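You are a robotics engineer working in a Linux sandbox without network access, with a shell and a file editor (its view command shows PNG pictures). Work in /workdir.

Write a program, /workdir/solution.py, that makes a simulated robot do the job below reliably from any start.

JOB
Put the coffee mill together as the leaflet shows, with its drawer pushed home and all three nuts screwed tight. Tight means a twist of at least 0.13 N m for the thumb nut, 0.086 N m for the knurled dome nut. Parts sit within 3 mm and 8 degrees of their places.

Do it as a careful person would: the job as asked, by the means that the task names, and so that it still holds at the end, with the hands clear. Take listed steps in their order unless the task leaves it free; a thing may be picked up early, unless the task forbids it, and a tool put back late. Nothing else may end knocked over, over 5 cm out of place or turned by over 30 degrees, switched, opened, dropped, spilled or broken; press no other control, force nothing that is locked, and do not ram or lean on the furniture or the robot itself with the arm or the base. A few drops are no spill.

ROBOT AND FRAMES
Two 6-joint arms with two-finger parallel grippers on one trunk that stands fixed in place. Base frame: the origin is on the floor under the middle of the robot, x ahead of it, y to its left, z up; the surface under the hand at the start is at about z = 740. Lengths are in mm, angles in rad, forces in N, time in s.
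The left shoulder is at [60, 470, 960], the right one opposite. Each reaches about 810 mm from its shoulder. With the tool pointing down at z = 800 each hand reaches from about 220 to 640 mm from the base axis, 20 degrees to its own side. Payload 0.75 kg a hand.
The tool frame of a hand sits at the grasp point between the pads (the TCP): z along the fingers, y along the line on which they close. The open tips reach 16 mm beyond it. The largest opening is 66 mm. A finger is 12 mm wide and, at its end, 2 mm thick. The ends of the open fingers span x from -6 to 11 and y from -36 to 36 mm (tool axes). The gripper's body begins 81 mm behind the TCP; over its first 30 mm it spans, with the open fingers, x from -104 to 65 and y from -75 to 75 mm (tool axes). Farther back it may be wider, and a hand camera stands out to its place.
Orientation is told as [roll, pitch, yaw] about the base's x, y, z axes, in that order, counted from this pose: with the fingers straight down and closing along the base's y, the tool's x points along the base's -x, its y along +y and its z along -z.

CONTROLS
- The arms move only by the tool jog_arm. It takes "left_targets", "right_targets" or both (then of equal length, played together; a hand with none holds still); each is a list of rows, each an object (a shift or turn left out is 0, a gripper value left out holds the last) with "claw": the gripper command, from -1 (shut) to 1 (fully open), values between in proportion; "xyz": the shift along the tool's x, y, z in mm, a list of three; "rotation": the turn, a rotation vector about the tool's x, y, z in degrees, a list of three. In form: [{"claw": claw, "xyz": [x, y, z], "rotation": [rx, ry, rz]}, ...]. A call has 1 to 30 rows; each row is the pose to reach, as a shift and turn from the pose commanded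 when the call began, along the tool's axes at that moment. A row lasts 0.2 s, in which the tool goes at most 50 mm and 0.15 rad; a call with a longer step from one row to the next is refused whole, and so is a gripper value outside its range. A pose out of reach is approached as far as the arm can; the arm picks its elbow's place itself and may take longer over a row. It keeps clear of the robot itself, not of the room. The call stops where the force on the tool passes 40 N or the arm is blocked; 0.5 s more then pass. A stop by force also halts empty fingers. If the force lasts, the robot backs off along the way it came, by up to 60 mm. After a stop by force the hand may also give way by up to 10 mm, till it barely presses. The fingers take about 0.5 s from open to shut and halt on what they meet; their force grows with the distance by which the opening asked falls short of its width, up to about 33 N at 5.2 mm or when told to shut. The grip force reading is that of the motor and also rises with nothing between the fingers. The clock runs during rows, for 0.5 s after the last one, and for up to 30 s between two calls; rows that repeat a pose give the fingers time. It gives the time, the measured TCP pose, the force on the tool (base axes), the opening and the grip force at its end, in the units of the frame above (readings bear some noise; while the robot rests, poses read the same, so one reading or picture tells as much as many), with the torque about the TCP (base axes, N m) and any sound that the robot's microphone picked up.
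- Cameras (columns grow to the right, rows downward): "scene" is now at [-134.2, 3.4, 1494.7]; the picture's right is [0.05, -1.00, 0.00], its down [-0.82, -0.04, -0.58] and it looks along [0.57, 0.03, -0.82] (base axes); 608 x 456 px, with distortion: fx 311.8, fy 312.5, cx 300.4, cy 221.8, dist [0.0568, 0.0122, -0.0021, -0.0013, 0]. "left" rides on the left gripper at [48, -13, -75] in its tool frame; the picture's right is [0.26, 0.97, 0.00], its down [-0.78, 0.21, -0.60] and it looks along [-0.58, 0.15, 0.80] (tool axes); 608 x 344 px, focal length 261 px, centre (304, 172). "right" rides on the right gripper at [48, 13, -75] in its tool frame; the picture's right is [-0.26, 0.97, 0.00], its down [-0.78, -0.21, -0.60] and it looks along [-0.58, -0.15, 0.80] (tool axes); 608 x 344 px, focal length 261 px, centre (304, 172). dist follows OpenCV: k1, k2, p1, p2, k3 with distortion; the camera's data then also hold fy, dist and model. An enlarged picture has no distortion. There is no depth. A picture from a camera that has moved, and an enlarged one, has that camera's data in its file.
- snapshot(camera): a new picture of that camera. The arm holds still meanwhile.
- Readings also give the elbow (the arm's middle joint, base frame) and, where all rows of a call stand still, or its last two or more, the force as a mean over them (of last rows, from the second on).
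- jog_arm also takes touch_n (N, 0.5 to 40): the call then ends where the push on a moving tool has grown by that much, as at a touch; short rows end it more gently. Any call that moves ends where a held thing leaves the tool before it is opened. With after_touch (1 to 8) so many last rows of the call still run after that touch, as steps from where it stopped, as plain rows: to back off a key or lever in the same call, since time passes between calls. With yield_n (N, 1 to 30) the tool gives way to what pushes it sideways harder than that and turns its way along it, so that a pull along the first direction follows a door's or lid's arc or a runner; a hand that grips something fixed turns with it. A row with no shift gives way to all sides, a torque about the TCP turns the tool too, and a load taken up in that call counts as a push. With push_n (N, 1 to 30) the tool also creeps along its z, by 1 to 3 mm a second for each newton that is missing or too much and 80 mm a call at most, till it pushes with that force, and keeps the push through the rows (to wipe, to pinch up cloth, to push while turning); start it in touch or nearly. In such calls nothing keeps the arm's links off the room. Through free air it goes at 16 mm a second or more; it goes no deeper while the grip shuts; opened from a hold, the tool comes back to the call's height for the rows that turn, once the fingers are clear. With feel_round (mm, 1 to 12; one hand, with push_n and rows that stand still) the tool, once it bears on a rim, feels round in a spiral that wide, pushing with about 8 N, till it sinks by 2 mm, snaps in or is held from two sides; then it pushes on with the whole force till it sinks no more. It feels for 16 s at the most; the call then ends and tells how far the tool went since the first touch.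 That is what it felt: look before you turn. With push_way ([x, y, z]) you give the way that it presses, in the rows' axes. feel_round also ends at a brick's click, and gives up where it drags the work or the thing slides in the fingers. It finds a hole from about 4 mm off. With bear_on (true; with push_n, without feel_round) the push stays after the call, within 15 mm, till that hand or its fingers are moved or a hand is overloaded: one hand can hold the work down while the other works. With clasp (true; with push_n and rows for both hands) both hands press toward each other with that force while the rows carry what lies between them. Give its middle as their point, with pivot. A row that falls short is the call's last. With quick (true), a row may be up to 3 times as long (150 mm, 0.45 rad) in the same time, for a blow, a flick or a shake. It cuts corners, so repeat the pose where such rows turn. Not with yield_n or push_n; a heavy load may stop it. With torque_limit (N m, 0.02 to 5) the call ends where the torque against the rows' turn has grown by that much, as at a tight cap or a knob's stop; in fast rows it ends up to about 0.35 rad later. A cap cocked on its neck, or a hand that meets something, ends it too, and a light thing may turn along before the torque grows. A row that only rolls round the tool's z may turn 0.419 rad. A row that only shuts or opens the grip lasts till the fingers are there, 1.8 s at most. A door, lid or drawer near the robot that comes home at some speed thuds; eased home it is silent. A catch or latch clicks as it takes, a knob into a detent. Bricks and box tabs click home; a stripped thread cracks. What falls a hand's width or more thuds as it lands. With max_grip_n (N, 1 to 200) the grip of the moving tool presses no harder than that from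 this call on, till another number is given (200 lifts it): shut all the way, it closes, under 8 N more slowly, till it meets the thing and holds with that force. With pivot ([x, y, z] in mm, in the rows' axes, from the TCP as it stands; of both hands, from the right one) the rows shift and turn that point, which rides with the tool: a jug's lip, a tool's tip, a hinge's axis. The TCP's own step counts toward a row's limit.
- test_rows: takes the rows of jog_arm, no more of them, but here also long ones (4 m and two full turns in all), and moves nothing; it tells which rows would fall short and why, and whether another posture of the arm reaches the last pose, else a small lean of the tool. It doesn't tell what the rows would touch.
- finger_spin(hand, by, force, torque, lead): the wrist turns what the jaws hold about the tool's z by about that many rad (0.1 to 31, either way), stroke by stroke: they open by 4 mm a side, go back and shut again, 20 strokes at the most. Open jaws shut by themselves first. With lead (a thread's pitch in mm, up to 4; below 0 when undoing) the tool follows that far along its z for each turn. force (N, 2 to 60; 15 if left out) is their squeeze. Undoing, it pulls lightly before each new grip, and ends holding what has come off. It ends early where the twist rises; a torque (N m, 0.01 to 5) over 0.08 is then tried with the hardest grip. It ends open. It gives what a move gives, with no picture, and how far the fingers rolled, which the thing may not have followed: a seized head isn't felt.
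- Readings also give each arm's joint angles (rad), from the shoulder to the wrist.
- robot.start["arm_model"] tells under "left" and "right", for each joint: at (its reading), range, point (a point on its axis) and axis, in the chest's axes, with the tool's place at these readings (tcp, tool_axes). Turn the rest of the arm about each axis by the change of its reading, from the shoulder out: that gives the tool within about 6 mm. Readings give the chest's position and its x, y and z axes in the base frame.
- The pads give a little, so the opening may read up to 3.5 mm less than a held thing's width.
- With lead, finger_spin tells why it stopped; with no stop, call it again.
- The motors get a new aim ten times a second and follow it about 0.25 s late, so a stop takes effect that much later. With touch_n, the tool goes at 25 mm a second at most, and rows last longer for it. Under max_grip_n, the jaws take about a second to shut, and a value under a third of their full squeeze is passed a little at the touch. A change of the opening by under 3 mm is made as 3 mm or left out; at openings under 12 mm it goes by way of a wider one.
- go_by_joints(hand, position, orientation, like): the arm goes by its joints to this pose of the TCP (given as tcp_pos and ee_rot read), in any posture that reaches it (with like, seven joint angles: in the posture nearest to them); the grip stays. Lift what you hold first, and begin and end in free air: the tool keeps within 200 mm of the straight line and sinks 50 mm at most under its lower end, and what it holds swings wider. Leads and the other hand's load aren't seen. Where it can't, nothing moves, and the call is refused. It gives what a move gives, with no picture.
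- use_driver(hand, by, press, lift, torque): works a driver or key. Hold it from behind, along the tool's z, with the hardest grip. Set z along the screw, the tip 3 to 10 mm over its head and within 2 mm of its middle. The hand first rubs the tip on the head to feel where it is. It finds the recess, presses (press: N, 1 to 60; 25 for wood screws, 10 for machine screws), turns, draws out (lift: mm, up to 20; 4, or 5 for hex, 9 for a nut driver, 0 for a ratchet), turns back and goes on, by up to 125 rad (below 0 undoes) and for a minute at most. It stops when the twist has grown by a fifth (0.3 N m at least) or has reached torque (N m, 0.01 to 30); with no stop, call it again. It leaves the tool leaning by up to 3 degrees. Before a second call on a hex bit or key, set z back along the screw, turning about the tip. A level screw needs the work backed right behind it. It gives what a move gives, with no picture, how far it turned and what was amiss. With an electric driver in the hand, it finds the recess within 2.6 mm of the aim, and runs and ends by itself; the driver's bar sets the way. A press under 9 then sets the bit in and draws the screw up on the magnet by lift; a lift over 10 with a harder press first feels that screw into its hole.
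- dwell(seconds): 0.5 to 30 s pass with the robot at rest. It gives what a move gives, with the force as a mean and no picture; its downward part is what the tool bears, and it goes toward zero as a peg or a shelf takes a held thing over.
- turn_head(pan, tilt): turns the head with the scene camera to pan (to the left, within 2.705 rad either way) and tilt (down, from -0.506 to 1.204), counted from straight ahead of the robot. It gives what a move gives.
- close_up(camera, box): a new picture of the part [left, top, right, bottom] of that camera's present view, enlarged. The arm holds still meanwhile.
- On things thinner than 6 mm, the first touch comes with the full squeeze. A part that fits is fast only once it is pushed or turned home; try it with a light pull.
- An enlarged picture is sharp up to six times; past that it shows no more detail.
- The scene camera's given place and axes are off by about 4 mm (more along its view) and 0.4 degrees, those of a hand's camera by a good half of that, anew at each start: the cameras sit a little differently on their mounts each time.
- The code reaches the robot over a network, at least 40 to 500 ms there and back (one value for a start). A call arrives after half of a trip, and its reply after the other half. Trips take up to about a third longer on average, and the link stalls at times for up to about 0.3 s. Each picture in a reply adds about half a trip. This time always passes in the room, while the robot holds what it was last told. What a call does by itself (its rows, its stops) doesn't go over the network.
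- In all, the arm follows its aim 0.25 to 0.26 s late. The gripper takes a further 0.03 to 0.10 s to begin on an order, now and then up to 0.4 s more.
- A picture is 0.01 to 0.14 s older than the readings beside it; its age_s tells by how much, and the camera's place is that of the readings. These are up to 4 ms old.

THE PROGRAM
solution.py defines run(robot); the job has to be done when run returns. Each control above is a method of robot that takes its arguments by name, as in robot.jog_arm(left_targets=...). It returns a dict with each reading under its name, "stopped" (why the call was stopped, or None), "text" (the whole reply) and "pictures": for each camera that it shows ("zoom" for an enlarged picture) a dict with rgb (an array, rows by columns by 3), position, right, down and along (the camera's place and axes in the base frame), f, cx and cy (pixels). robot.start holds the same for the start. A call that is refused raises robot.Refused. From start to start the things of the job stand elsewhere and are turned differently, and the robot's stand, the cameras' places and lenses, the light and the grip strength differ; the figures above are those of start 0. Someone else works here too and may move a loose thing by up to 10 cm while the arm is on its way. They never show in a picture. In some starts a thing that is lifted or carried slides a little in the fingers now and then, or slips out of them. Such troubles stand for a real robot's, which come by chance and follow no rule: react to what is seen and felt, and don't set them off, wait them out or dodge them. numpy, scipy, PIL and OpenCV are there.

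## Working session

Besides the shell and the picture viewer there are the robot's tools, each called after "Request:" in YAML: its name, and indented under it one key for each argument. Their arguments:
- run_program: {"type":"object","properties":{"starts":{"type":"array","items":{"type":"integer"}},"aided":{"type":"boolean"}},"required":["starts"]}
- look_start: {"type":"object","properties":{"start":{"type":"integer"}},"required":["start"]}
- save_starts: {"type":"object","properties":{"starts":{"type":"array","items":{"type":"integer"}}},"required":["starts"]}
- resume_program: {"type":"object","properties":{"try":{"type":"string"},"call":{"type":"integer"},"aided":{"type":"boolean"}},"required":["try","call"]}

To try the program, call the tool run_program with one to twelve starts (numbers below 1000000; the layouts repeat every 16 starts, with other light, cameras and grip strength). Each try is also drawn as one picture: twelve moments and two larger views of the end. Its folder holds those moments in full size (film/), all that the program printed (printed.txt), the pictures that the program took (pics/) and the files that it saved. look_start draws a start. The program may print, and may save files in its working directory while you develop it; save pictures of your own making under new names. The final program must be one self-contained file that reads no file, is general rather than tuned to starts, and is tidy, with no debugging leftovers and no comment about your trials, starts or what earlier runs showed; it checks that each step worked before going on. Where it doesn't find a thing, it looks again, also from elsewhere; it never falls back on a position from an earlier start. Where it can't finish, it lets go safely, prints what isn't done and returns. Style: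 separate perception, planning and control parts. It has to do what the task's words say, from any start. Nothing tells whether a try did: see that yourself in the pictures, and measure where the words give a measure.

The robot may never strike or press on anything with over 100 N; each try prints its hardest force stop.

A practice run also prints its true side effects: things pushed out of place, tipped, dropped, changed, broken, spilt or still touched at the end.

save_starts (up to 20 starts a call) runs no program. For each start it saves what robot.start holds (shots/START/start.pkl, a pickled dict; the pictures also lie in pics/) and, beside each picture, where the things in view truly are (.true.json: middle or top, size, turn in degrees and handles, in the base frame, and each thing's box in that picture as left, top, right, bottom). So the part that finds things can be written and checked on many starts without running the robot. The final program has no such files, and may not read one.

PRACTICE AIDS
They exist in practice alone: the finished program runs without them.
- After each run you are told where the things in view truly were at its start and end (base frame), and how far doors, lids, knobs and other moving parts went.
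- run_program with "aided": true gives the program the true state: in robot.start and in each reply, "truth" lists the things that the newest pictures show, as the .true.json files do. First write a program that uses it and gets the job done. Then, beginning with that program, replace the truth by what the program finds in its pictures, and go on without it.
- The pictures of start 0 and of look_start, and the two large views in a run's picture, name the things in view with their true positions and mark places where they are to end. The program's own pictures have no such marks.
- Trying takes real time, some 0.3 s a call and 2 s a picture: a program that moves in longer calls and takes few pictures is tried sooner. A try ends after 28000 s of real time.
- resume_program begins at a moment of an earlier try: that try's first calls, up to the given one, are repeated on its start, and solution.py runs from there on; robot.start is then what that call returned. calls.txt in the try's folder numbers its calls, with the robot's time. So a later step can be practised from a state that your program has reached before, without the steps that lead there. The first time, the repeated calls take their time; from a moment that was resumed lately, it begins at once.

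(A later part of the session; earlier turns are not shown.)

```bash
cd /workdir && sed 's/  */ /g' runs/035_start6/log.txt | grep -v "^ feed\|SAVED" | head -70 | cut -c1-100; echo; sed 's/  */ /g' runs/035_start7/log.txt | grep -A12 "PICK hopper"| cut -c1-300;  sed 's/  */ /g' runs/035_start7/log.txt | grep -A3 "PICK dome" | cut -c1-100; sed 's/  */ /g' runs/035_start6/log.txt | grep -A2 "PICK dome" | cut -c1-100
```

```text
 [1] other 0.77 n476 [ 4.7 0. -4. -0.1 -0. -0.1]
 [2] other 0.76 n487 [-1.7 0.7 1.8 0.2 -0.2 -0.1]
 [3] box 0.69 n412 [-13.8 4. -1.9 1.1 -0.3 -2. ]
 [4] box 0.61 n399 [-17. 12.5 5.6 5.1 3.1 -5.2]
 [5] box 0.72 n699 [ 5.2 0.1 -4.3 0. 0.3 0.2]
DONE find the parts t=49
 [6] box 0.78 n256 [-4. 3.9 1.2 0.1 0.2 -0.2]
 [7] box 0.72 n278 [-0.6 -0.8 -1.4 -0.1 0.1 0.2]
 [8] box 0.79 n301 [ 0.3 -1.5 0.2 -0.2 -0.3 1.3]
DONE bring the box within reach t=138
PICK drawer left 15 0.5
 [9] drawer 0.64 n474 [ 4.1 2.2 1.3 -0.2 -0.3 0.1]
 [10] drawer 0.59 n553 [ 1. -0.8 0.9 -0.1 -0.1 -0.2]
 opening 55.2 [ 0.07 -0.4 0.63 -0.53 0.28 -0.05] 22.9
 [11] drawer 0.56 n546 [ 0.2 0.6 -1.4 -0. 0.1 0.5]
 held [-0.86 0.13 2.18 -0.2 -0.56 -0.52] 55.2
 [12] drawer 0.63 n436 [-0.1 0.1 0. -0. 0. -0. ]
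 [13] box 0.61 n319 [-1.6 -0.3 0.1 -0.1 0.1 0.1]
 [14] drawer 0.64 n437 [-0. 0. 0. 0. 0. 0.]
 [15] box 0.58 n312 [ 0.1 -0.1 -0.6 -0.1 0. 0.1]
 [16] drawer 0.54 n338 [-0. 0.2 -0. 0.2 0.1 0.1]
 [17] box 0.52 n259 [ 1.6 -0.6 0.4 -0.2 -0.2 1.2]
 drawer [ -0.92 -48.73 0.49 -0.28 -0.13 -1.1 ] [-4.3 8.7 5.2]
DONE put in the drawer t=208
 push [ 0.47 1.4 -4.56 0.5 0.28 -0.21] [-5.3 12.7 3. ]
 [18] box 0.59 n516 [-4.2 -0.1 -0.1 0.1 0.1 -1.3]
 [19] drawer 0.59 n139 [-0.1 0. 0.2 0.1 0.1 -0. ]
 CHECK drawer [ 0.13 -0.03 0.25 -0.08 -0.07 -0.03]
DONE push the drawer home t=220
PICK ring left 25 6.3
 [20] ring 0.81 n289 [1.7 3.5 0.1 0.4 0.2 0. ]
 [21] ring 0.82 n355 [-0.6 -0.1 -0.4 0.1 0. 0.1]
 opening 43.6 [ 2.05 -1.36 0.24 -0.4 -0.48 -0.21] 22.8
 [22] ring 0.79 n333 [ 0.1 -0.1 -0. 0.1 0.1 0. ]
 held [ 0.34 -0.06 -0.21 -0.11 0.2 0.11] 43.6
 [23] ring 0.79 n195 [ 0. 0.1 -0. 0.1 -0. -0. ]
 [24] box 0.69 n152 [ 2.2 0.7 0.9 0.1 -0.1 0. ]
 [25] ring 0.78 n298 [-0. 0. 0. -0. 0. 0.]
 [26] box 0.58 n130 [-1.2 1.5 0.3 0.4 0.5 -0.8]
 [27] ring 0.79 n212 [ 0.1 0.1 -4.3 -0. -0.3 0.4]
 [28] box 0.78 n79 [ 1.1 -0.6 -1. -0.2 0. 0.4]
 seen [0.6 0.6] [ 1. -1. 10.8]
 [29] box 0.72 n182 [-0.5 -0.3 -0.1 0. -0.1 0.5]
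 [30] ring 0.75 n114 [ 0.3 -0.4 0.6 0.1 -0.2 -0.3]
 CHECK ring [-0.28 0.37 0.62 -0.06 0.24 -0.32]
DONE put in the ring burr t=272
PICK spindle left 25 2.5
 [31] spindle 0.59 n176 [ 2.8 2.3 -0.5 0. 0. -4.2]
 [32] spindle 0.60 n213 [-0.7 0.7 -0.4 0.1 0.1 0.1]
 opening 9.0 [-0.31 0.15 -0.5 0. 0.54 0.01] 23.2
 [33] spindle 0.65 n184 [ 1.6 -0.5 -0.1 0.3 0.3 3.5]
 held [-1.77 0.05 0.71 -1.39 -0.01 -3.08] 9.0
 [34] spindle 0.58 n183 [-0.3 0.4 -0.1 0.7 0.5 0.9]
 [35] box 0.60 n271 [-1.2 -2.5 3.8 -0.2 0. -0.2]
 [36] spindle 0.59 n183 [ 0.2 -0. 0. 0. -0.1 -0.1]
 [37] box 0.58 n272 [-0.4 1.4 -2.5 0.5 0.3 0.4]
 [38] spindle 0.60 n182 [-0.4 0.6 -0. 0.6 0.4 -0. ]
 [39] box 0.63 n237 [ 0. 0. -0.1 -0. 0.1 0. ]
 [40] spindle 0.61 n154 [ 0.2 -0.7 -0.1 -0.6 -0.3 0.2]
 [41] box 0.66 n199 [-0.5 0.2 -0.1 -0.1 -0. 0. ]
 seen [ 0.5 -1.3] [-3. 7.2 4. ]
 [42] box 0.67 n274 [ 0.9 -0.5 0. -0. -0. -0.4]
 [43] spindle 0.54 n109 [-0.1 -0.2 -0.6 0.1 -0.3 0.1]
 CHECK spindle [ 0.11 0.18 -0.57 -0.08 0.28 0.14]
DONE put in the spindle t=344
PICK hopper right -25 3.0
 [44] hopper 0.63 n826 [-4.6 -3.8 1.2 -0.1 0.4 -0.4]
 [45] hopper 0.62 n783 [-0.4 0.6 -0.7 0.1 0.1 0.2]
 opening 21.6 [ 1.33 0.14 -0.43 0.12 0.17 -0.06] 22.7
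 [46] hopper 0.62 n594 [ 0.3 -0.3 0.3 -0.3 -0.2 -0.3]

PICK hopper right -25 2.7
 [47] hopper 0.64 n808 [-0.2 7.1 -0.6 1.1 0.6 0.3]
 [48] hopper 0.65 n790 [ 0.6 0.1 0.4 -0.1 0. 0.1]
 opening 21.6 [-0.57 -0.45 0.61 0.25 -0.21 0.24] 20.8
 [49] hopper 0.61 n643 [ 0.1 -0.1 -0.2 -0. -0. -0.2]
 held [ 0.08 0.26 0.67 -0.36 -0.07 0.26] 21.6
 [50] hopper 0.65 n538 [-0.1 0.1 -0. 0. 0.1 -0. ]
 [51] box 0.33 n52 [ 7.5 9.9 0.6 -0. -0.2 0.7]
Could not put on the hopper: the box is not where it was.
 TROUBLE call 170 box [295, -73, 791] y180.0 t0; drawer [295, -44, 769] y180.0 t0; burr [296, -73, 827] y-120.0 t0; spindle [295, -73, 855] y-89.0 t0; hopper [282, -72, 950] y-135.0 t0; crank [480, -226, 768] y20.0 t0; thumb [536, -116, 758] y176.0 t0; thumb [471, -120, 758] y-70.0 t0; dome [459, -3
== SAVED trouble170 call 170
 [52] box 0.63 n431 [ 6.6 -0.8 0.7 -0. -0.3 0. ]
 [53] hopper 0.63 n537 [-0. 0.1 -0.1 0.1 0. -0. ]
PICK dome nut right -5 1.3
 [118] dome nut 0.28 n146 [0.3 4.5 0.4 0.3 0.3 0.1]
Could not put on the dome nut: the dome nut is not where it was.
 TROUBLE call 596 box [291, -76, 791] y180.0 t0; drawer [290, -47, 769] y180.0 t0; burr [290, -76, 8
--
PICK dome nut right -10 1.3
 [120] dome nut 0.38 n153 [-0.7 4.5 0.8 0.3 0.1 -0. ]
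 [121] dome nut 0.31 n253 [ 0.8 -0.2 0.8 -0. 0.1 0.1]
Could not put on the dome nut: the dome nut is not where it was.
--
PICK dome nut right -10 1.3
 [123] dome nut 0.41 n158 [-0.4 3.1 0.3 -0.3 -0.2 -0.1]
 [124] dome nut 0.31 n253 [ 0.7 -0.4 -0.3 0.1 0.4 -0.2]
Could not put on the dome nut: the dome nut is not where it was.
--
PICK dome nut right -10 1.3
 [126] dome nut 0.41 n152 [-0.9 2.5 0.8 -0.1 0.2 -0.1]
 [127] dome nut 0.30 n250 [ 0.7 0.1 -0.9 0. 0.2 -0.4]
Could not put on the dome nut: the dome nut is not where it was.
PICK dome nut right -5 1.1
 [112] dome nut 0.33 n150 [-5.3 -1.1 -2. -0.1 -0.1 0. ]
Could not put on the dome nut: the dome nut is not where it was.
--
PICK dome nut right -5 1.1
 [114] dome nut 0.26 n149 [-7. -0.4 -1.6 -0.1 0.6 0.1]
Could not put on the dome nut: the dome nut is not where it was.
--
PICK dome nut right -5 1.1
 [116] dome nut 0.27 n151 [-8.1 -1. -1.2 -0.2 0.5 0.1]
Could not put on the dome nut: the dome nut is not where it was.
--
PICK dome nut right -5 1.1
 [118] dome nut 0.27 n149 [-6.7 -0.3 -1.2 -0.2 0.4 -0. ]
Could not put on the dome nut: the dome nut is not where it was.
```

```bash
cd /workdir; ls; wc -l src/*.py dev/*.py
```

```text
dev
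mont.py
pics
runs
shots
solution.py
src
start0
   207 src/a_geometry.py
   112 src/b_shapes.py
   230 src/c_fit.py
    51 src/d_cameras.py
   267 src/d_survey.py
    53 src/e_kin.py
   292 src/f_plan.py
   243 src/g_hand.py
   307 src/h_job.py
   163 src/i_steps.py
    45 src/j_run.py
    16 dev/an1.py
    17 dev/an2.py
    11 dev/an3.py
    12 dev/an4.py
    11 dev/an5.py
    21 dev/an6.py
     5 dev/an7.py
     7 dev/an8.py
    15 dev/an9.py
    47 dev/base.py
    15 dev/blk.py
    12 dev/col.py
    27 dev/fitbox.py
    23 dev/fitdrawer.py
    35 dev/fitfinger.py
    65 dev/fitparts.py
    17 dev/front.py
    83 dev/lib.py
    24 dev/plantest.py
    16 dev/plot.py
    19 dev/surv.py
    11 dev/surv1.py
     9 dev/t.py
    88 dev/viz.py
    19 dev/x.py
  2595 total
```

```bash
cd /workdir; cat src/a_geometry.py src/b_shapes.py
```

```text
from functools import cached_property
from itertools import product

import cv2
import numpy as np
from scipy.spatial import ConvexHull
from scipy.spatial.transform import Rotation

# =============================================================================
# Geometry. Lengths are in mm; a pose is a 4 x 4 matrix.
# =============================================================================

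X, Y, Z = np.eye(3)
ORIGIN = np.zeros(3)
TOOL_DOWN = np.diag([-1.0, 1.0, -1.0, 1.0])


def unit(v):
    v = np.asarray(v, float)
    return v / np.maximum(np.linalg.norm(v, axis=-1, keepdims=True), 1e-12)


def length(v):
    return float(np.linalg.norm(v))


def pose_of(axes, origin):
    pose = np.eye(4)
    pose[:3, :3], pose[:3, 3] = axes, origin
    return pose


def shift(x, y=None, z=None):
    return pose_of(np.eye(3), x if y is None else (x, y, z))


def spin(rotvec, about=(0.0, 0.0, 0.0)):
    """A turn by a rotation vector (rad) about a point."""
    axes = Rotation.from_rotvec(rotvec).as_matrix()
    return pose_of(axes, np.asarray(about) - axes @ about)


def turn(axis, degrees, about=(0.0, 0.0, 0.0)):
    return spin(unit(axis) * np.radians(degrees), about)


def inverse(pose):
    return pose_of(pose[:3, :3].T, -pose[:3, :3].T @ pose[:3, 3])


def apply(pose, points):
    return np.asarray(points, float) @ pose[:3, :3].T + pose[:3, 3]


def rotvec_of(pose):
    return Rotation.from_matrix(pose[:3, :3]).as_rotvec()


def gap(start, end):
    """Shift and rotation vector, in base axes, that lead from one pose to another."""
    return np.r_[end[:3, 3] - start[:3, 3], rotvec_of(end @ inverse(start))]


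def moved(pose, step):
    """The pose after a step as gap() gives it."""
    return shift(step[:3]) @ spin(step[3:], pose[:3, 3]) @ pose


def between(start, end, share):
    return moved(start, gap(start, end) * share)


def degrees_between(a, b):
    return float(np.degrees(np.arccos(np.clip(unit(a) @ unit(b), -1.0, 1.0))))


def wrap(degrees, period=360.0):
    return (degrees + period / 2) % period - period / 2


def heading(v):
    return float(np.degrees(np.arctan2(v[1], v[0])))


def yaw_of(pose):
    return float(np.degrees(np.arctan2(pose[1, 0] - pose[0, 1], pose[0, 0] + pose[1, 1])))


def tilt_of(pose):
    return degrees_between(pose[:3, 2], Z)


def upright(x, y, z, yaw=0.0):
    return shift(x, y, z) @ turn(Z, yaw)


def cross_matrix(v):
    return np.array([[0.0, -v[2], v[1]], [v[2], 0.0, -v[0]], [-v[1], v[0], 0.0]])


class Mesh:
    """A body made of flat four-sided faces, joined from lofts."""

    CREASE = np.cos(np.radians(33.0))

    def __init__(self, *lofts):
        corners, faces, edges, sides = [], [], [], []
        first_corner = first_face = 0
        for rings in lofts:
            count, n = rings.shape[:2]
            ring, k = np.meshgrid(np.arange(count - 1), np.arange(n), indexing="ij")
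            low, low_next = ring * n + k, ring * n + (k + 1) % n
            faces.append(np.stack([low, low_next, low_next + n, low + n], -1).reshape(-1, 4) + first_corner)
            along = np.stack([low, low + n], -1), np.stack([ring * n + (k - 1) % n, low], -1)
            around = np.stack([low, low_next], -1), np.stack([(ring - 1) % (count - 1) * n + k, low], -1)
            for ends, neighbours in (along, around):
                edges.append(ends.reshape(-1, 2) + first_corner)
                sides.append(neighbours.reshape(-1, 2) + first_face)
            corners.append(rings.reshape(-1, 3))
            first_corner += count * n
            first_face += (count - 1) * n
        self.corners = np.concatenate(corners)
        self.faces = self.corners[np.concatenate(faces)]
        self.normals = unit(np.cross(self.faces[:, 2] - self.faces[:, 0], self.faces[:, 3] - self.faces[:, 1]))
        self.offsets = np.einsum("ij,ij->i", self.normals, self.faces.mean(1))
        self.edges, self.sides = np.concatenate(edges), np.concatenate(sides)
        self.real = np.linalg.norm(np.diff(self.corners[self.edges], axis=1)[:, 0], axis=1) > 0.05
        self.crease = np.einsum("ij,ij->i", *self.normals[self.sides.T]) < self.CREASE
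        self.middle = (self.corners.min(0) + self.corners.max(0)) / 2
        self.radius = float(np.linalg.norm(self.corners - self.middle, axis=1).max())

    @cached_property
    def skin(self):
        """Points all over the surface, some 4 mm apart."""
        points = []
        for a, b, c, d in self.faces:
            u = np.linspace(0, 1, 2 + int(max(length(b - a), length(c - d)) / 4))[:, None, None]
            v = np.linspace(0, 1, 2 + int(max(length(d - a), length(c - b)) / 4))[:, None]
            points.append(((a + (b - a) * u) * (1 - v) + (d + (c - d) * u) * v).reshape(-1, 3))
        points = np.concatenate(points)
        return points[np.unique(np.round(points / 2.5), axis=0, return_index=True)[1]]

    def outline(self, eye):
        """The numbers of the edges that show as lines from a point, if nothing is in front."""
        one, other = (self.normals @ eye > self.offsets)[self.sides.T]
        return np.flatnonzero(self.real & ((one != other) | (self.crease & one)))

    def hides(self, eye, points, slack=0.4):
        """Which of the points lie behind this body, seen from a point."""
        hidden = np.zeros(len(points), bool)
        rays = points - eye
        reach = np.linalg.norm(rays, axis=1)
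        rays = rays / reach[:, None]
        centre = self.middle - eye
        near = np.flatnonzero(centre @ centre - (rays @ centre) ** 2 < self.radius ** 2)
        front = self.normals @ eye > self.offsets
        if len(near) == 0 or not front.any():
            return hidden
        faces = self.faces[front] - eye
        walls = np.cross(faces, np.roll(faces, -1, 1)).astype(np.float32)
        close = rays[near].astype(np.float32)
        inside = close @ walls[:, 0].T <= 0
        for k in (1, 2, 3):
            inside &= close @ walls[:, k].T <= 0
        ray, face = np.nonzero(inside)
        normals = self.normals[front][face]
        facing = np.minimum(np.einsum("ij,ij->i", normals, rays[near[ray]]), -1e-9)
        depth = (self.offsets[front][face] - normals @ eye) / facing
        hidden[near[ray[(depth > 0) & (depth < reach[near[ray]] - slack)]]] = True
        return hidden


def circle(radius, z, n=24, phase=0.0):
    angles = np.radians(phase) + np.arange(n) * 2 * np.pi / n
    return np.stack([radius * np.cos(angles), radius * np.sin(angles), np.full(n, z)], 1)


def polygon(across, sides, z, angles, phase=0.0):
    """Points at these angles on a regular polygon that has a flat facing the angle phase."""
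    off = np.radians(wrap(np.asarray(angles, float) - phase, 360.0 / sides))
    radius = across / 2 / np.cos(off)
    angles = np.radians(angles)
    return np.stack([radius * np.cos(angles), radius * np.sin(angles), np.full(len(angles), z)], 1)


def rectangle(xs, ys, z):
    return np.array([[xs[0], ys[0], z], [xs[1], ys[0], z], [xs[1], ys[1], z], [xs[0], ys[1], z]], float)


def capped(*rings):
    """A loft through rings, listed upwards on the outside, and closed at both ends."""
    ends = [ring.mean(0) + (ring - ring.mean(0)) * 1e-4 for ring in (rings[0], rings[-1])]
    return np.array([ends[0], *rings, ends[1]])


def looped(*rings):
    """A loft through rings, up the outside and down the inside."""
    return np.array([*rings, rings[0]])


def block(xs, ys, zs):
    return capped(rectangle(xs, ys, zs[0]), rectangle(xs, ys, zs[1]))


def lathe(profile, n=24, hollow=False):
    rings = [circle(radius, z, n) for radius, z in profile]
    return looped(*rings) if hollow else capped(*rings)

# =============================================================================
# Perception: the shapes of the parts, each standing on z = 0 as it does in the mill.
# =============================================================================

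TABLE_Z = 740.0
BOARD_Z = 750.0
HERE = np.eye(4)
HEX_CORNERS = np.arange(30.0, 360.0, 60.0)
ROUND = np.arange(0.0, 360.0, 15.0)

LID_Z = 86.0
POCKET_Z = 74.0
STUD_XY = 52.0
STUD_TOP = 102.7


def box_mesh():
    """The drawer's opening faces -y."""
    angles = [30, 45, 90, 135, 150, 210, 225, 270, 315, 330]
    lid = capped(polygon(140, 4, POCKET_Z + 0.6, angles), polygon(140, 4, LID_Z - 0.1, angles),
                 polygon(45.9, 6, LID_Z, angles), polygon(45.9, 6, POCKET_Z + 0.7, angles))
    walls = [block((-60, -29.2), (-60, 60), (9.5, 42.5)), block((29.2, 60), (-60, 60), (9.5, 42.5)),
             block((-29.2, 29.2), (30, 60), (9.5, 42.5)), block((-60, 60), (-60, 60), (42.5, POCKET_Z - 2))]
    stud = lathe([(2.8, LID_Z), (2.8, STUD_TOP - 1), (1.8, STUD_TOP)], 16)
    floor = POCKET_Z + 0.7
    washer = lathe([(16.1, floor), (16.1, floor + 0.1), (6.9, floor + 0.1), (6.9, floor)], hollow=True)
    bore = lathe([(4.6, floor), (4.6, floor + 0.1), (4.4, floor + 0.1), (4.4, floor)], hollow=True)
    return Mesh(lid, block((-70, 70), (-70, 70), (0, 9.2)), *walls, washer, bore,
                block((-25, 25), (-60.3, -60), (54.2, 66)),
                *(stud + [side * STUD_XY, side * STUD_XY, 0] for side in (1, -1)))


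def drawer_mesh():
    """The knob points to -y."""
    outside, inside = ((-28, 28), (-31.6, 57)), ((-24.2, 24.2), (-32.1, 53.2))
    tray = capped(rectangle(*outside, 0), rectangle(*outside, 30.5), rectangle(*inside, 30.5), rectangle(*inside, 3.9))
    knob = lathe([(5, 0), (5, 4.9), (7.9, 4.9), (7.9, 16.1), (5, 19)], 20)
    return Mesh(tray, block((-29, 29), (-38, -31.6), (0.8, 38.2)), apply(shift(0, -38, 19.9) @ turn(X, 90), knob))


def ring_mesh():
    return Mesh(looped(polygon(44, 6, 0, ROUND), polygon(44, 6, 24, ROUND), circle(16, 24), circle(16, 0)))


def spindle_mesh():
    return Mesh(lathe([(3, 0), (4, 1), (4, 14), (12.6, 14), (12.6, 19.5), (7.8, 36), (5, 36), (5, 85)]),
                capped(polygon(7.2, 6, 85, HEX_CORNERS), polygon(7.2, 6, 96.7, HEX_CORNERS)),
                lathe([(2.4, 96.7), (2.4, 106.7), (1.6, 107.5)], 16))


def hopper_mesh():
    """The ears lie along x, the bridge along y."""
    lofts = [lathe([(33.1, 0), (33.1, 11.9), (31.1, 11.9), (42, 41.8), (38.9, 41.8), (28, 11.9), (28, 0)], 32, True),
             lathe([(11.05, 40.8), (11.05, 51.9), (7.5, 51.9), (5.65, 49.6), (5.65, 40.8)], hollow=True)]
    ear = lathe([(11.05, 0), (11.05, 3.6), (4.7, 3.6), (3.9, 2.8), (3.9, 0)], 20, True) + X * STUD_XY * 2 ** 0.5
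    for side in (HERE, turn(Z, 180)):
        for loft in (ear, block((32, 64.5), (-8, 8), (0, 3.1)), block((-5.9, 5.9), (9.5, 41.7), (42.4, 50.2))):
            lofts.append(apply(side, loft))
    return Mesh(*lofts)


def crank_mesh():
    """The hub is on the z axis, the knob towards x."""
    hub = looped(circle(10, 0), circle(10, 12), polygon(7.8, 6, 12, ROUND), polygon(7.8, 6, 0, ROUND))
    knob = lathe([(7.5, 4.5), (11.2, 11), (12.1, 30.1), (8, 36)]) + X * 80
    return Mesh(hub, block((8.4, 85.5), (-5.45, 5.45), (0, 4.5)), knob)


def thumb_nut_mesh():
    return Mesh(lathe([(9.9, 0), (9.9, 16), (4.2, 16), (3.3, 15.1), (3.3, 0)], hollow=True))


def dome_nut_mesh():
    dome = [(10.9 * np.cos(angle), 12.95 + 8.7 * np.sin(angle)) for angle in np.radians(np.arange(0, 81, 16))]
    return Mesh(lathe([(11, 0), (11, 12.95), *dome]))


def finger_lofts(opening, root):
    """Both fingers in the tool frame, from their tips back to z = root."""
    def section(z):
        back = (16.0 - z) / 50
        inner = opening / 2 + 0.2 + 4.76 * back
        return rectangle((-1.33 - 17.7 * back, 8.67 + 9.8 * back), (inner, inner + 1.4 + 16.4 * back), z)

    finger = capped(section(root), section(16.0))
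    return [finger, (finger * [1, -1, 1])[:, ::-1]]


def finger_lines(opening):
    """The fingers' ends with the notches in their faces: lines that are fixed to the hand."""
    def section(z):
        back, inner = (-1.82 - z) / 50, opening / 2 + 0.2 + 4.76 * (16.0 - z) / 50
        return rectangle((2.41 - 17.7 * back, 2.41 + 10.0 * back), (inner - 0.01, inner), z)

    notch = capped(section(-42.0), section(-1.83))
    return Mesh(*finger_lofts(opening, -42.0), notch, (notch * [1, -1, 1])[:, ::-1])


def finger_screen(opening):
    """A little more than all that the fingers hide from the hand's camera."""
    inner = opening / 2
    blade = capped(rectangle((-34, 26), (inner + 7.6, inner + 34), -72), rectangle((-21.5, 20), (inner + 4.7, inner + 26), -38),
                   rectangle((-1.8, 9.2), (inner - 0.2, inner + 2.2), 16.5))
    knuckle = capped(rectangle((-32, 36), (inner + 9, inner + 40), -72), rectangle((-28, 36), (inner + 9, inner + 36), -54),
                     rectangle((-21.5, 20), (inner + 9, inner + 26), -38))
    return Mesh(*(side for loft in (blade, knuckle) for side in (loft, (loft * [1, -1, 1])[:, ::-1])))


BOX, DRAWER, RING, SPINDLE = box_mesh(), drawer_mesh(), ring_mesh(), spindle_mesh()
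HOPPER, CRANK, THUMB_NUT, DOME_NUT = hopper_mesh(), crank_mesh(), thumb_nut_mesh(), dome_nut_mesh()
CUP = Mesh(lathe([(16, 0), (16, 14), (4.5, 14), (4.5, 0)], hollow=True))
```

```bash
cd /workdir; cat src/c_fit.py src/d_cameras.py
```

```text
# =============================================================================
# Perception: fitting the shapes to the edges in pictures.
# =============================================================================


class View:
    """A picture without distortion, with its camera's pose."""

    def __init__(self, picture):
        self.rgb = np.asarray(picture["rgb"])
        self.size = np.array(self.rgb.shape[1::-1])
        self.focal = float(picture["f"])
        self.centre = np.array([picture["cx"], picture["cy"]], float) - 0.5
        axes = np.stack([picture["right"], picture["down"], picture["along"]], 1)
        self.pose = pose_of(Rotation.from_matrix(axes).as_matrix(), picture["position"])
        self.screens = []
        self._slopes = {}

    @property
    def eye(self):
        return self.pose[:3, 3]

    @cached_property
    def edge_map(self):
        return EdgeMap(self)

    def project(self, points):
        local = apply(inverse(self.pose), points)
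        return self.centre + self.focal * local[..., :2] / np.maximum(local[..., 2:], 1.0)

    def rays(self, pixels):
        flat = (np.asarray(pixels, float) - self.centre) / self.focal
        return unit(np.concatenate([flat, np.ones_like(flat[..., :1])], -1) @ self.pose[:3, :3].T)

    def on_level(self, pixels, z):
        rays = self.rays(pixels)
        return self.eye + rays * (z - self.eye[2]) / rays[..., 2:]

    def holds(self, pixels, border=2):
        return np.all((pixels >= border) & (pixels <= self.size - 1 - border), axis=-1)

    def slopes(self, blur):
        """The relative change of each colour per pixel, to the right and downwards."""
        if blur not in self._slopes:
            light = cv2.GaussianBlur(np.log(self.rgb.astype(np.float32) + 25.0), (0, 0), blur)
            self._slopes[blur] = [cv2.Scharr(light, -1, *way) * (blur / 13.0) for way in ((1, 0), (0, 1))]
        return self._slopes[blur]

    def hidden(self, points, bodies):
        hidden = np.zeros(len(points), bool)
        for mesh, pose in bodies:
            back, rest = inverse(pose), np.flatnonzero(~hidden)
            hidden[rest] = mesh.hides(apply(back, self.eye), apply(back, points[rest]))
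        return hidden


class Outline:
    """Evenly spaced points on the lines that some bodies show in a view."""

    def __init__(self, view, bodies, screens=(), spacing=5.0, most=700):
        ends, owners, numbers = [], [], []
        for k, (mesh, pose) in enumerate(bodies):
            edges = mesh.outline(apply(inverse(pose), view.eye))
            ends.append(apply(pose, mesh.corners[mesh.edges[edges]]))
            owners.append(np.full(len(edges), k))
            numbers.append(edges)
        ends, owners, numbers = np.concatenate(ends), np.concatenate(owners), np.concatenate(numbers)
        ahead = ((ends - view.eye) @ view.pose[:3, 2]).min(1) > 5.0
        spans = np.linalg.norm(np.diff(view.project(ends), axis=1)[:, 0], axis=1)
        total = np.r_[0.0, np.cumsum(np.minimum(spans, 2000.0) * ahead)]
        marks = np.arange(spacing / 2, total[-1], max(spacing, total[-1] / (4 * most)))
        edge = np.searchsorted(total, marks, side="right") - 1
        share = (marks - total[edge]) / (total[edge + 1] - total[edge])
        ways = ends[edge, 1] - ends[edge, 0]
        points = ends[edge, 0] + ways * share[:, None]
        keep = np.flatnonzero(view.holds(view.project(points), 3))
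        keep = keep[::1 + len(keep) // (2 * most)]
        keep = keep[~view.hidden(points[keep], [*view.screens, *screens, *bodies])]
        self.view, self.points = view, points[keep]
        self.owners, self.edges, self.shares = owners[edge[keep]], numbers[edge[keep]], share[keep]
        self.pixels = view.project(self.points)
        along = unit(view.project(self.points + unit(ways[keep]) * 0.1) - self.pixels)
        self.normals = along[:, ::-1] * [1.0, -1.0]

    def __len__(self):
        return len(self.points)

    def contrast(self, reach, blur):
        """How strong an edge along the line is at each pixel's step across it."""
        steps = np.arange(-reach, reach + 1)
        spots = (self.pixels[:, None] + self.normals[:, None] * steps[:, None]).astype(np.float32)
        side = (self.normals[:, None, ::-1] * [1.5, -1.5]).astype(np.float32)
        dx, dy = (sum(cv2.remap(slope, spots + k * side, None, cv2.INTER_LINEAR) for k in (-1, 0, 1)) / 3
                  for slope in self.view.slopes(blur))
        nx, ny = self.normals.T[:, :, None, None]
        return np.linalg.norm(dx * nx + dy * ny, axis=2), np.linalg.norm(dy * nx - dx * ny, axis=2)

    def edges_near(self, reach, blur=1.0, count=4):
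        """For each point the offsets and weights of the strongest edges within reach."""
        across, along = self.contrast(reach + 1, blur)
        before, here, after = across[:, :-2], across[:, 1:-1], across[:, 2:]
        clear = np.maximum(here - 1.5 * along[:, 1:-1] - EDGE_FLOOR, 0.0) * ((here > before) & (here >= after))
        fine = 0.5 * (before - after) / np.minimum(before - 2 * here + after, -1e-9)
        best = np.argsort(-clear, axis=1)[:, :count]
        clear = np.take_along_axis(clear, best, 1)
        return best - reach + np.clip(np.take_along_axis(fine, best, 1), -0.5, 0.5), clear / (clear + EDGE_HALF)

    def leverage(self, origin):
        """How far each point moves across its line, in pixels, per step of the bodies."""
        axes = self.view.pose[:3, :3]
        local = (self.points - self.view.eye) @ axes
        depth = local[:, 2:]
        slant = -(self.normals * local[:, :2]).sum(1, keepdims=True) / depth
        push = (self.view.focal / depth * np.hstack([self.normals, slant])) @ axes.T
        return np.hstack([push, np.cross(self.points - origin, push)])


EDGE_FLOOR = 0.012
EDGE_HALF = 0.06


def doubt(mm, degrees, lever=(0.0, 0.0, 0.0)):
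    """The covariance of a pose that may shift, and turn about a point at lever from its origin."""
    spread = np.diag(np.r_[np.ones(3) * mm, np.radians(np.ones(3) * degrees)])
    spread[:3, 3:] = cross_matrix(np.asarray(lever, float)) @ spread[3:, 3:]
    return spread @ spread.T


class Fit:
    """A pose, with the share of its outline that lies on edges and what doubt is left."""

    def __init__(self, pose, score=0.0, count=0, covariance=None):
        self.pose, self.score, self.count, self.covariance = pose, score, count, covariance


def fit_pose(views, shape, start, covariance, prior=None, screens=(), reaches=(12, 8, 5, 3, 3)):
    """Moves a shape, a list of meshes with their poses in it, onto the edges in the views."""
    prior = start if prior is None else prior
    stiffness = np.linalg.inv(covariance)
    pose, score, count, normal = start, 0.0, 0, stiffness
    for reach in reaches:
        bodies = [(mesh, pose @ place) for mesh, place in shape]
        outlines = [line for line in (Outline(view, bodies, screens) for view in views) if len(line)]
        count = sum(map(len, outlines))
        if count < 12:
            return Fit(pose, 0.0, count, covariance)
        found = [line.edges_near(reach, 1.0 if reach < 10 else 1.6) for line in outlines]
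        offsets, strengths = (np.concatenate(part) for part in zip(*found))
        leverage = np.concatenate([line.leverage(pose[:3, 3]) for line in outlines])
        step, strain = np.zeros(6), gap(prior, pose)
        for width in np.geomspace(reach / 1.5, max(0.6, reach / 6), 6):
            misses = offsets - (leverage @ step)[:, None]
            weights = strengths * np.exp(-0.5 * (misses / width) ** 2)
            weights = weights / (weights.sum(1, keepdims=True) + 0.15)
            weights = weights * (0.25 / (width ** 2 + 0.3))
            normal = leverage.T @ (leverage * weights.sum(1, keepdims=True)) + stiffness
            step = np.linalg.solve(normal, leverage.T @ (weights * offsets).sum(1) - stiffness @ strain)
        misses = offsets - (leverage @ step)[:, None]
        score = float((strengths * np.exp(-0.5 * (misses / 1.0) ** 2)).max(1).mean())
        pose = moved(pose, step)
    return Fit(pose, score, count, np.linalg.inv(normal))


class EdgeMap:
    """A view's edges, sorted by direction and widened, to slide outlines over."""

    DIRECTIONS = 12

    def __init__(self, view, shrink=2):
        self.view, self.shrink = view, shrink
        dx, dy = view.slopes(1.0 if shrink < 3 else 1.6)
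        xx, yy, xy = (cv2.GaussianBlur((a * b).sum(2), (0, 0), 1.0) for a, b in ((dx, dx), (dy, dy), (dx, dy)))
        strength = np.maximum(np.hypot(xx - yy, 2 * xy) ** 0.5 - 1.5 * EDGE_FLOOR, 0.0)
        strength, angle = strength / (strength + EDGE_HALF), 0.5 * np.arctan2(2 * xy, xx - yy)
        self.layers = []
        for k in range(self.DIRECTIONS):
            layer = strength * np.cos(angle - np.pi * k / self.DIRECTIONS) ** 12
            layer = cv2.GaussianBlur(cv2.dilate(layer, np.ones((3, 3), np.uint8)), (0, 0), 0.6 * shrink)
            self.layers.append(layer[::shrink, ::shrink])
        self.layers = np.array(self.layers, np.float32)

    def slide(self, outline, reach):
        """The outline's mean match for every shift within reach pixels, and those shifts."""
        n = int(np.ceil(reach / self.shrink))
        height, width = self.layers.shape[1:]
        angles = np.arctan2(outline.normals[:, 1], outline.normals[:, 0])
        layers = np.round(angles * self.DIRECTIONS / np.pi).astype(int) % self.DIRECTIONS
        total = np.zeros((2 * n + 1, 2 * n + 1), np.float32)
        for layer, (x, y) in zip(layers, np.round(outline.pixels / self.shrink).astype(int)):
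            left, top, right, bottom = max(x - n, 0), max(y - n, 0), min(x + n + 1, width), min(y + n + 1, height)
            total[top - y + n:bottom - y + n, left - x + n:right - x + n] += self.layers[layer, top:bottom, left:right]
        return total / max(len(outline), 1), np.arange(-n, n + 1) * self.shrink

    def best_shifts(self, outline, reach, count=1):
        total, shifts = self.slide(outline, reach)
        rows, columns = np.nonzero(total >= cv2.dilate(total, np.ones((5, 5), np.uint8)))
        order = np.argsort(-total[rows, columns])[:count]
        return [(float(total[rows[k], columns[k]]), np.array([shifts[columns[k]], shifts[rows[k]]])) for k in order]


def fit_near(views, shape, expected, covariance, reach, screens=(), rolls=(-3.0, 0.0, 3.0), scales=(1.0,)):
    """Fits a shape that may lie up to reach mm beside where it is expected."""
    view, starts = views[0], []
    edges = view.edge_map
    middle = apply(expected @ shape[0][1], shape[0][0].middle)
    ray, pixel = middle - view.eye, view.project(middle)
    pixels = reach * view.focal / max(ray @ view.pose[:3, 2], 30.0)
    for roll in rolls:
        for scale in scales:
            pose = shift(ray * (scale - 1)) @ turn(ray, roll, middle) @ expected
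            outline = Outline(view, [(mesh, pose @ place) for mesh, place in shape], screens, 6.0, 250)
            for match, offset in edges.best_shifts(outline, pixels, 2):
                starts.append((match, shift(view.rays(pixel + offset) * length(ray) * scale - ray * scale) @ pose))
    starts.sort(key=lambda start: -start[0])
    fits = [fit_pose(views, shape, pose, covariance, expected, screens) for _, pose in starts[:3]]
    return max(fits, key=lambda fit: fit.score)


def fit_best(view, shape, guesses, covariance, reach, screens=(), least_count=20):
    """Fits a shape that lies within reach mm of one of many guesses."""
    starts = []
    for guess in guesses:
        middle = apply(guess @ shape[0][1], shape[0][0].middle)
        outline = Outline(view, [(mesh, guess @ place) for mesh, place in shape], screens, 6.0, 150)
        match = view.edge_map.best_shifts(outline, reach * view.focal / length(middle - view.eye))[0][0]
        starts.append((match * min(len(outline) / least_count, 1.0), guess))
    starts.sort(key=lambda start: -start[0])
    fits = [fit_near([view], shape, guess, covariance, reach, screens, (0.0,)) for _, guess in starts[:2]]
    return max(fits, key=lambda fit: fit.score * min(fit.count / least_count, 1.0))

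# =============================================================================
# Perception: the cameras.
# =============================================================================


class Camera:
    """Takes enlarged pictures of places, given in the frame of the camera's pose."""

    def __init__(self, link, name, picture):
        self.link, self.name = link, name
        self.size = np.array(picture["rgb"].shape[1::-1], float)
        self.matrix = np.array([[picture["f"], 0, picture["cx"]], [0, picture.get("fy", picture["f"]), picture["cy"]],
                                [0, 0, 1.0]])
        self.distortion = np.asarray(picture.get("dist", np.zeros(5)), float)

    def close_up(self, pose, points=None, margin=0.0):
        """A view that holds the points, with a margin in mm; without points, the widest one."""
        low, high = np.zeros(2), self.size
        if points is not None:
            local = apply(inverse(pose), points).reshape(-1, 3)
            local[:, 2] = np.maximum(local[:, 2], 20.0)
            pixels = cv2.projectPoints(local, np.zeros(3), np.zeros(3), self.matrix, self.distortion)[0][:, 0]
            pad = margin * self.matrix[0, 0] / local[:, 2:]
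            low, high = np.clip((pixels - pad).min(0), 0, self.size), np.clip((pixels + pad).max(0), 0, self.size)
        span = self.size * np.clip(((high - low) / self.size).max(), 1 / 6, 1.0)
        corner = np.clip((low + high - span) / 2, 0, self.size - span)
        box = [int(round(value)) for value in (*corner, *(corner + span))]
        view = View(self.link.call("close_up", camera=self.name, box=box)["pictures"]["zoom"])
        view.pose = pose
        return view


def plan_view(views, xs, ys, scale):
    """Joins views from one point into one that looks straight down, with scale mm a pixel on the table."""
    eye = views[0].eye
    size = (int((ys[1] - ys[0]) / scale), int((xs[1] - xs[0]) / scale))
    plan = View({"rgb": np.zeros((size[1], size[0], 3), np.uint8), "f": (eye[2] - TABLE_Z) / scale,
                 "cx": (ys[1] - eye[1]) / scale, "cy": (xs[1] - eye[0]) / scale,
                 "right": -Y, "down": -X, "along": -Z, "position": eye})
    total, weight = np.zeros(plan.rgb.shape, np.float32), np.full(plan.rgb.shape[:2], 1e-6, np.float32)
    corners = np.array([[0, 0], [size[0], 0], size, [0, size[1]]], np.float32)
    for view in views:
        seen = view.project(plan.on_level(corners, TABLE_Z)).astype(np.float32)
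        warp = cv2.getPerspectiveTransform(seen, corners)
        ramps = [np.maximum(np.minimum(np.arange(n), np.arange(n)[::-1]) - 2.0, 0.0) for n in view.size]
        share = cv2.warpPerspective((np.minimum.outer(ramps[1], ramps[0]) ** 3).astype(np.float32), warp, size)
        total += cv2.warpPerspective(view.rgb, warp, size, flags=cv2.INTER_CUBIC) * share[..., None]
        weight += share
    plan.rgb = np.clip(total / weight[..., None] + 0.5, 0, 255).astype(np.uint8)
    return plan
```

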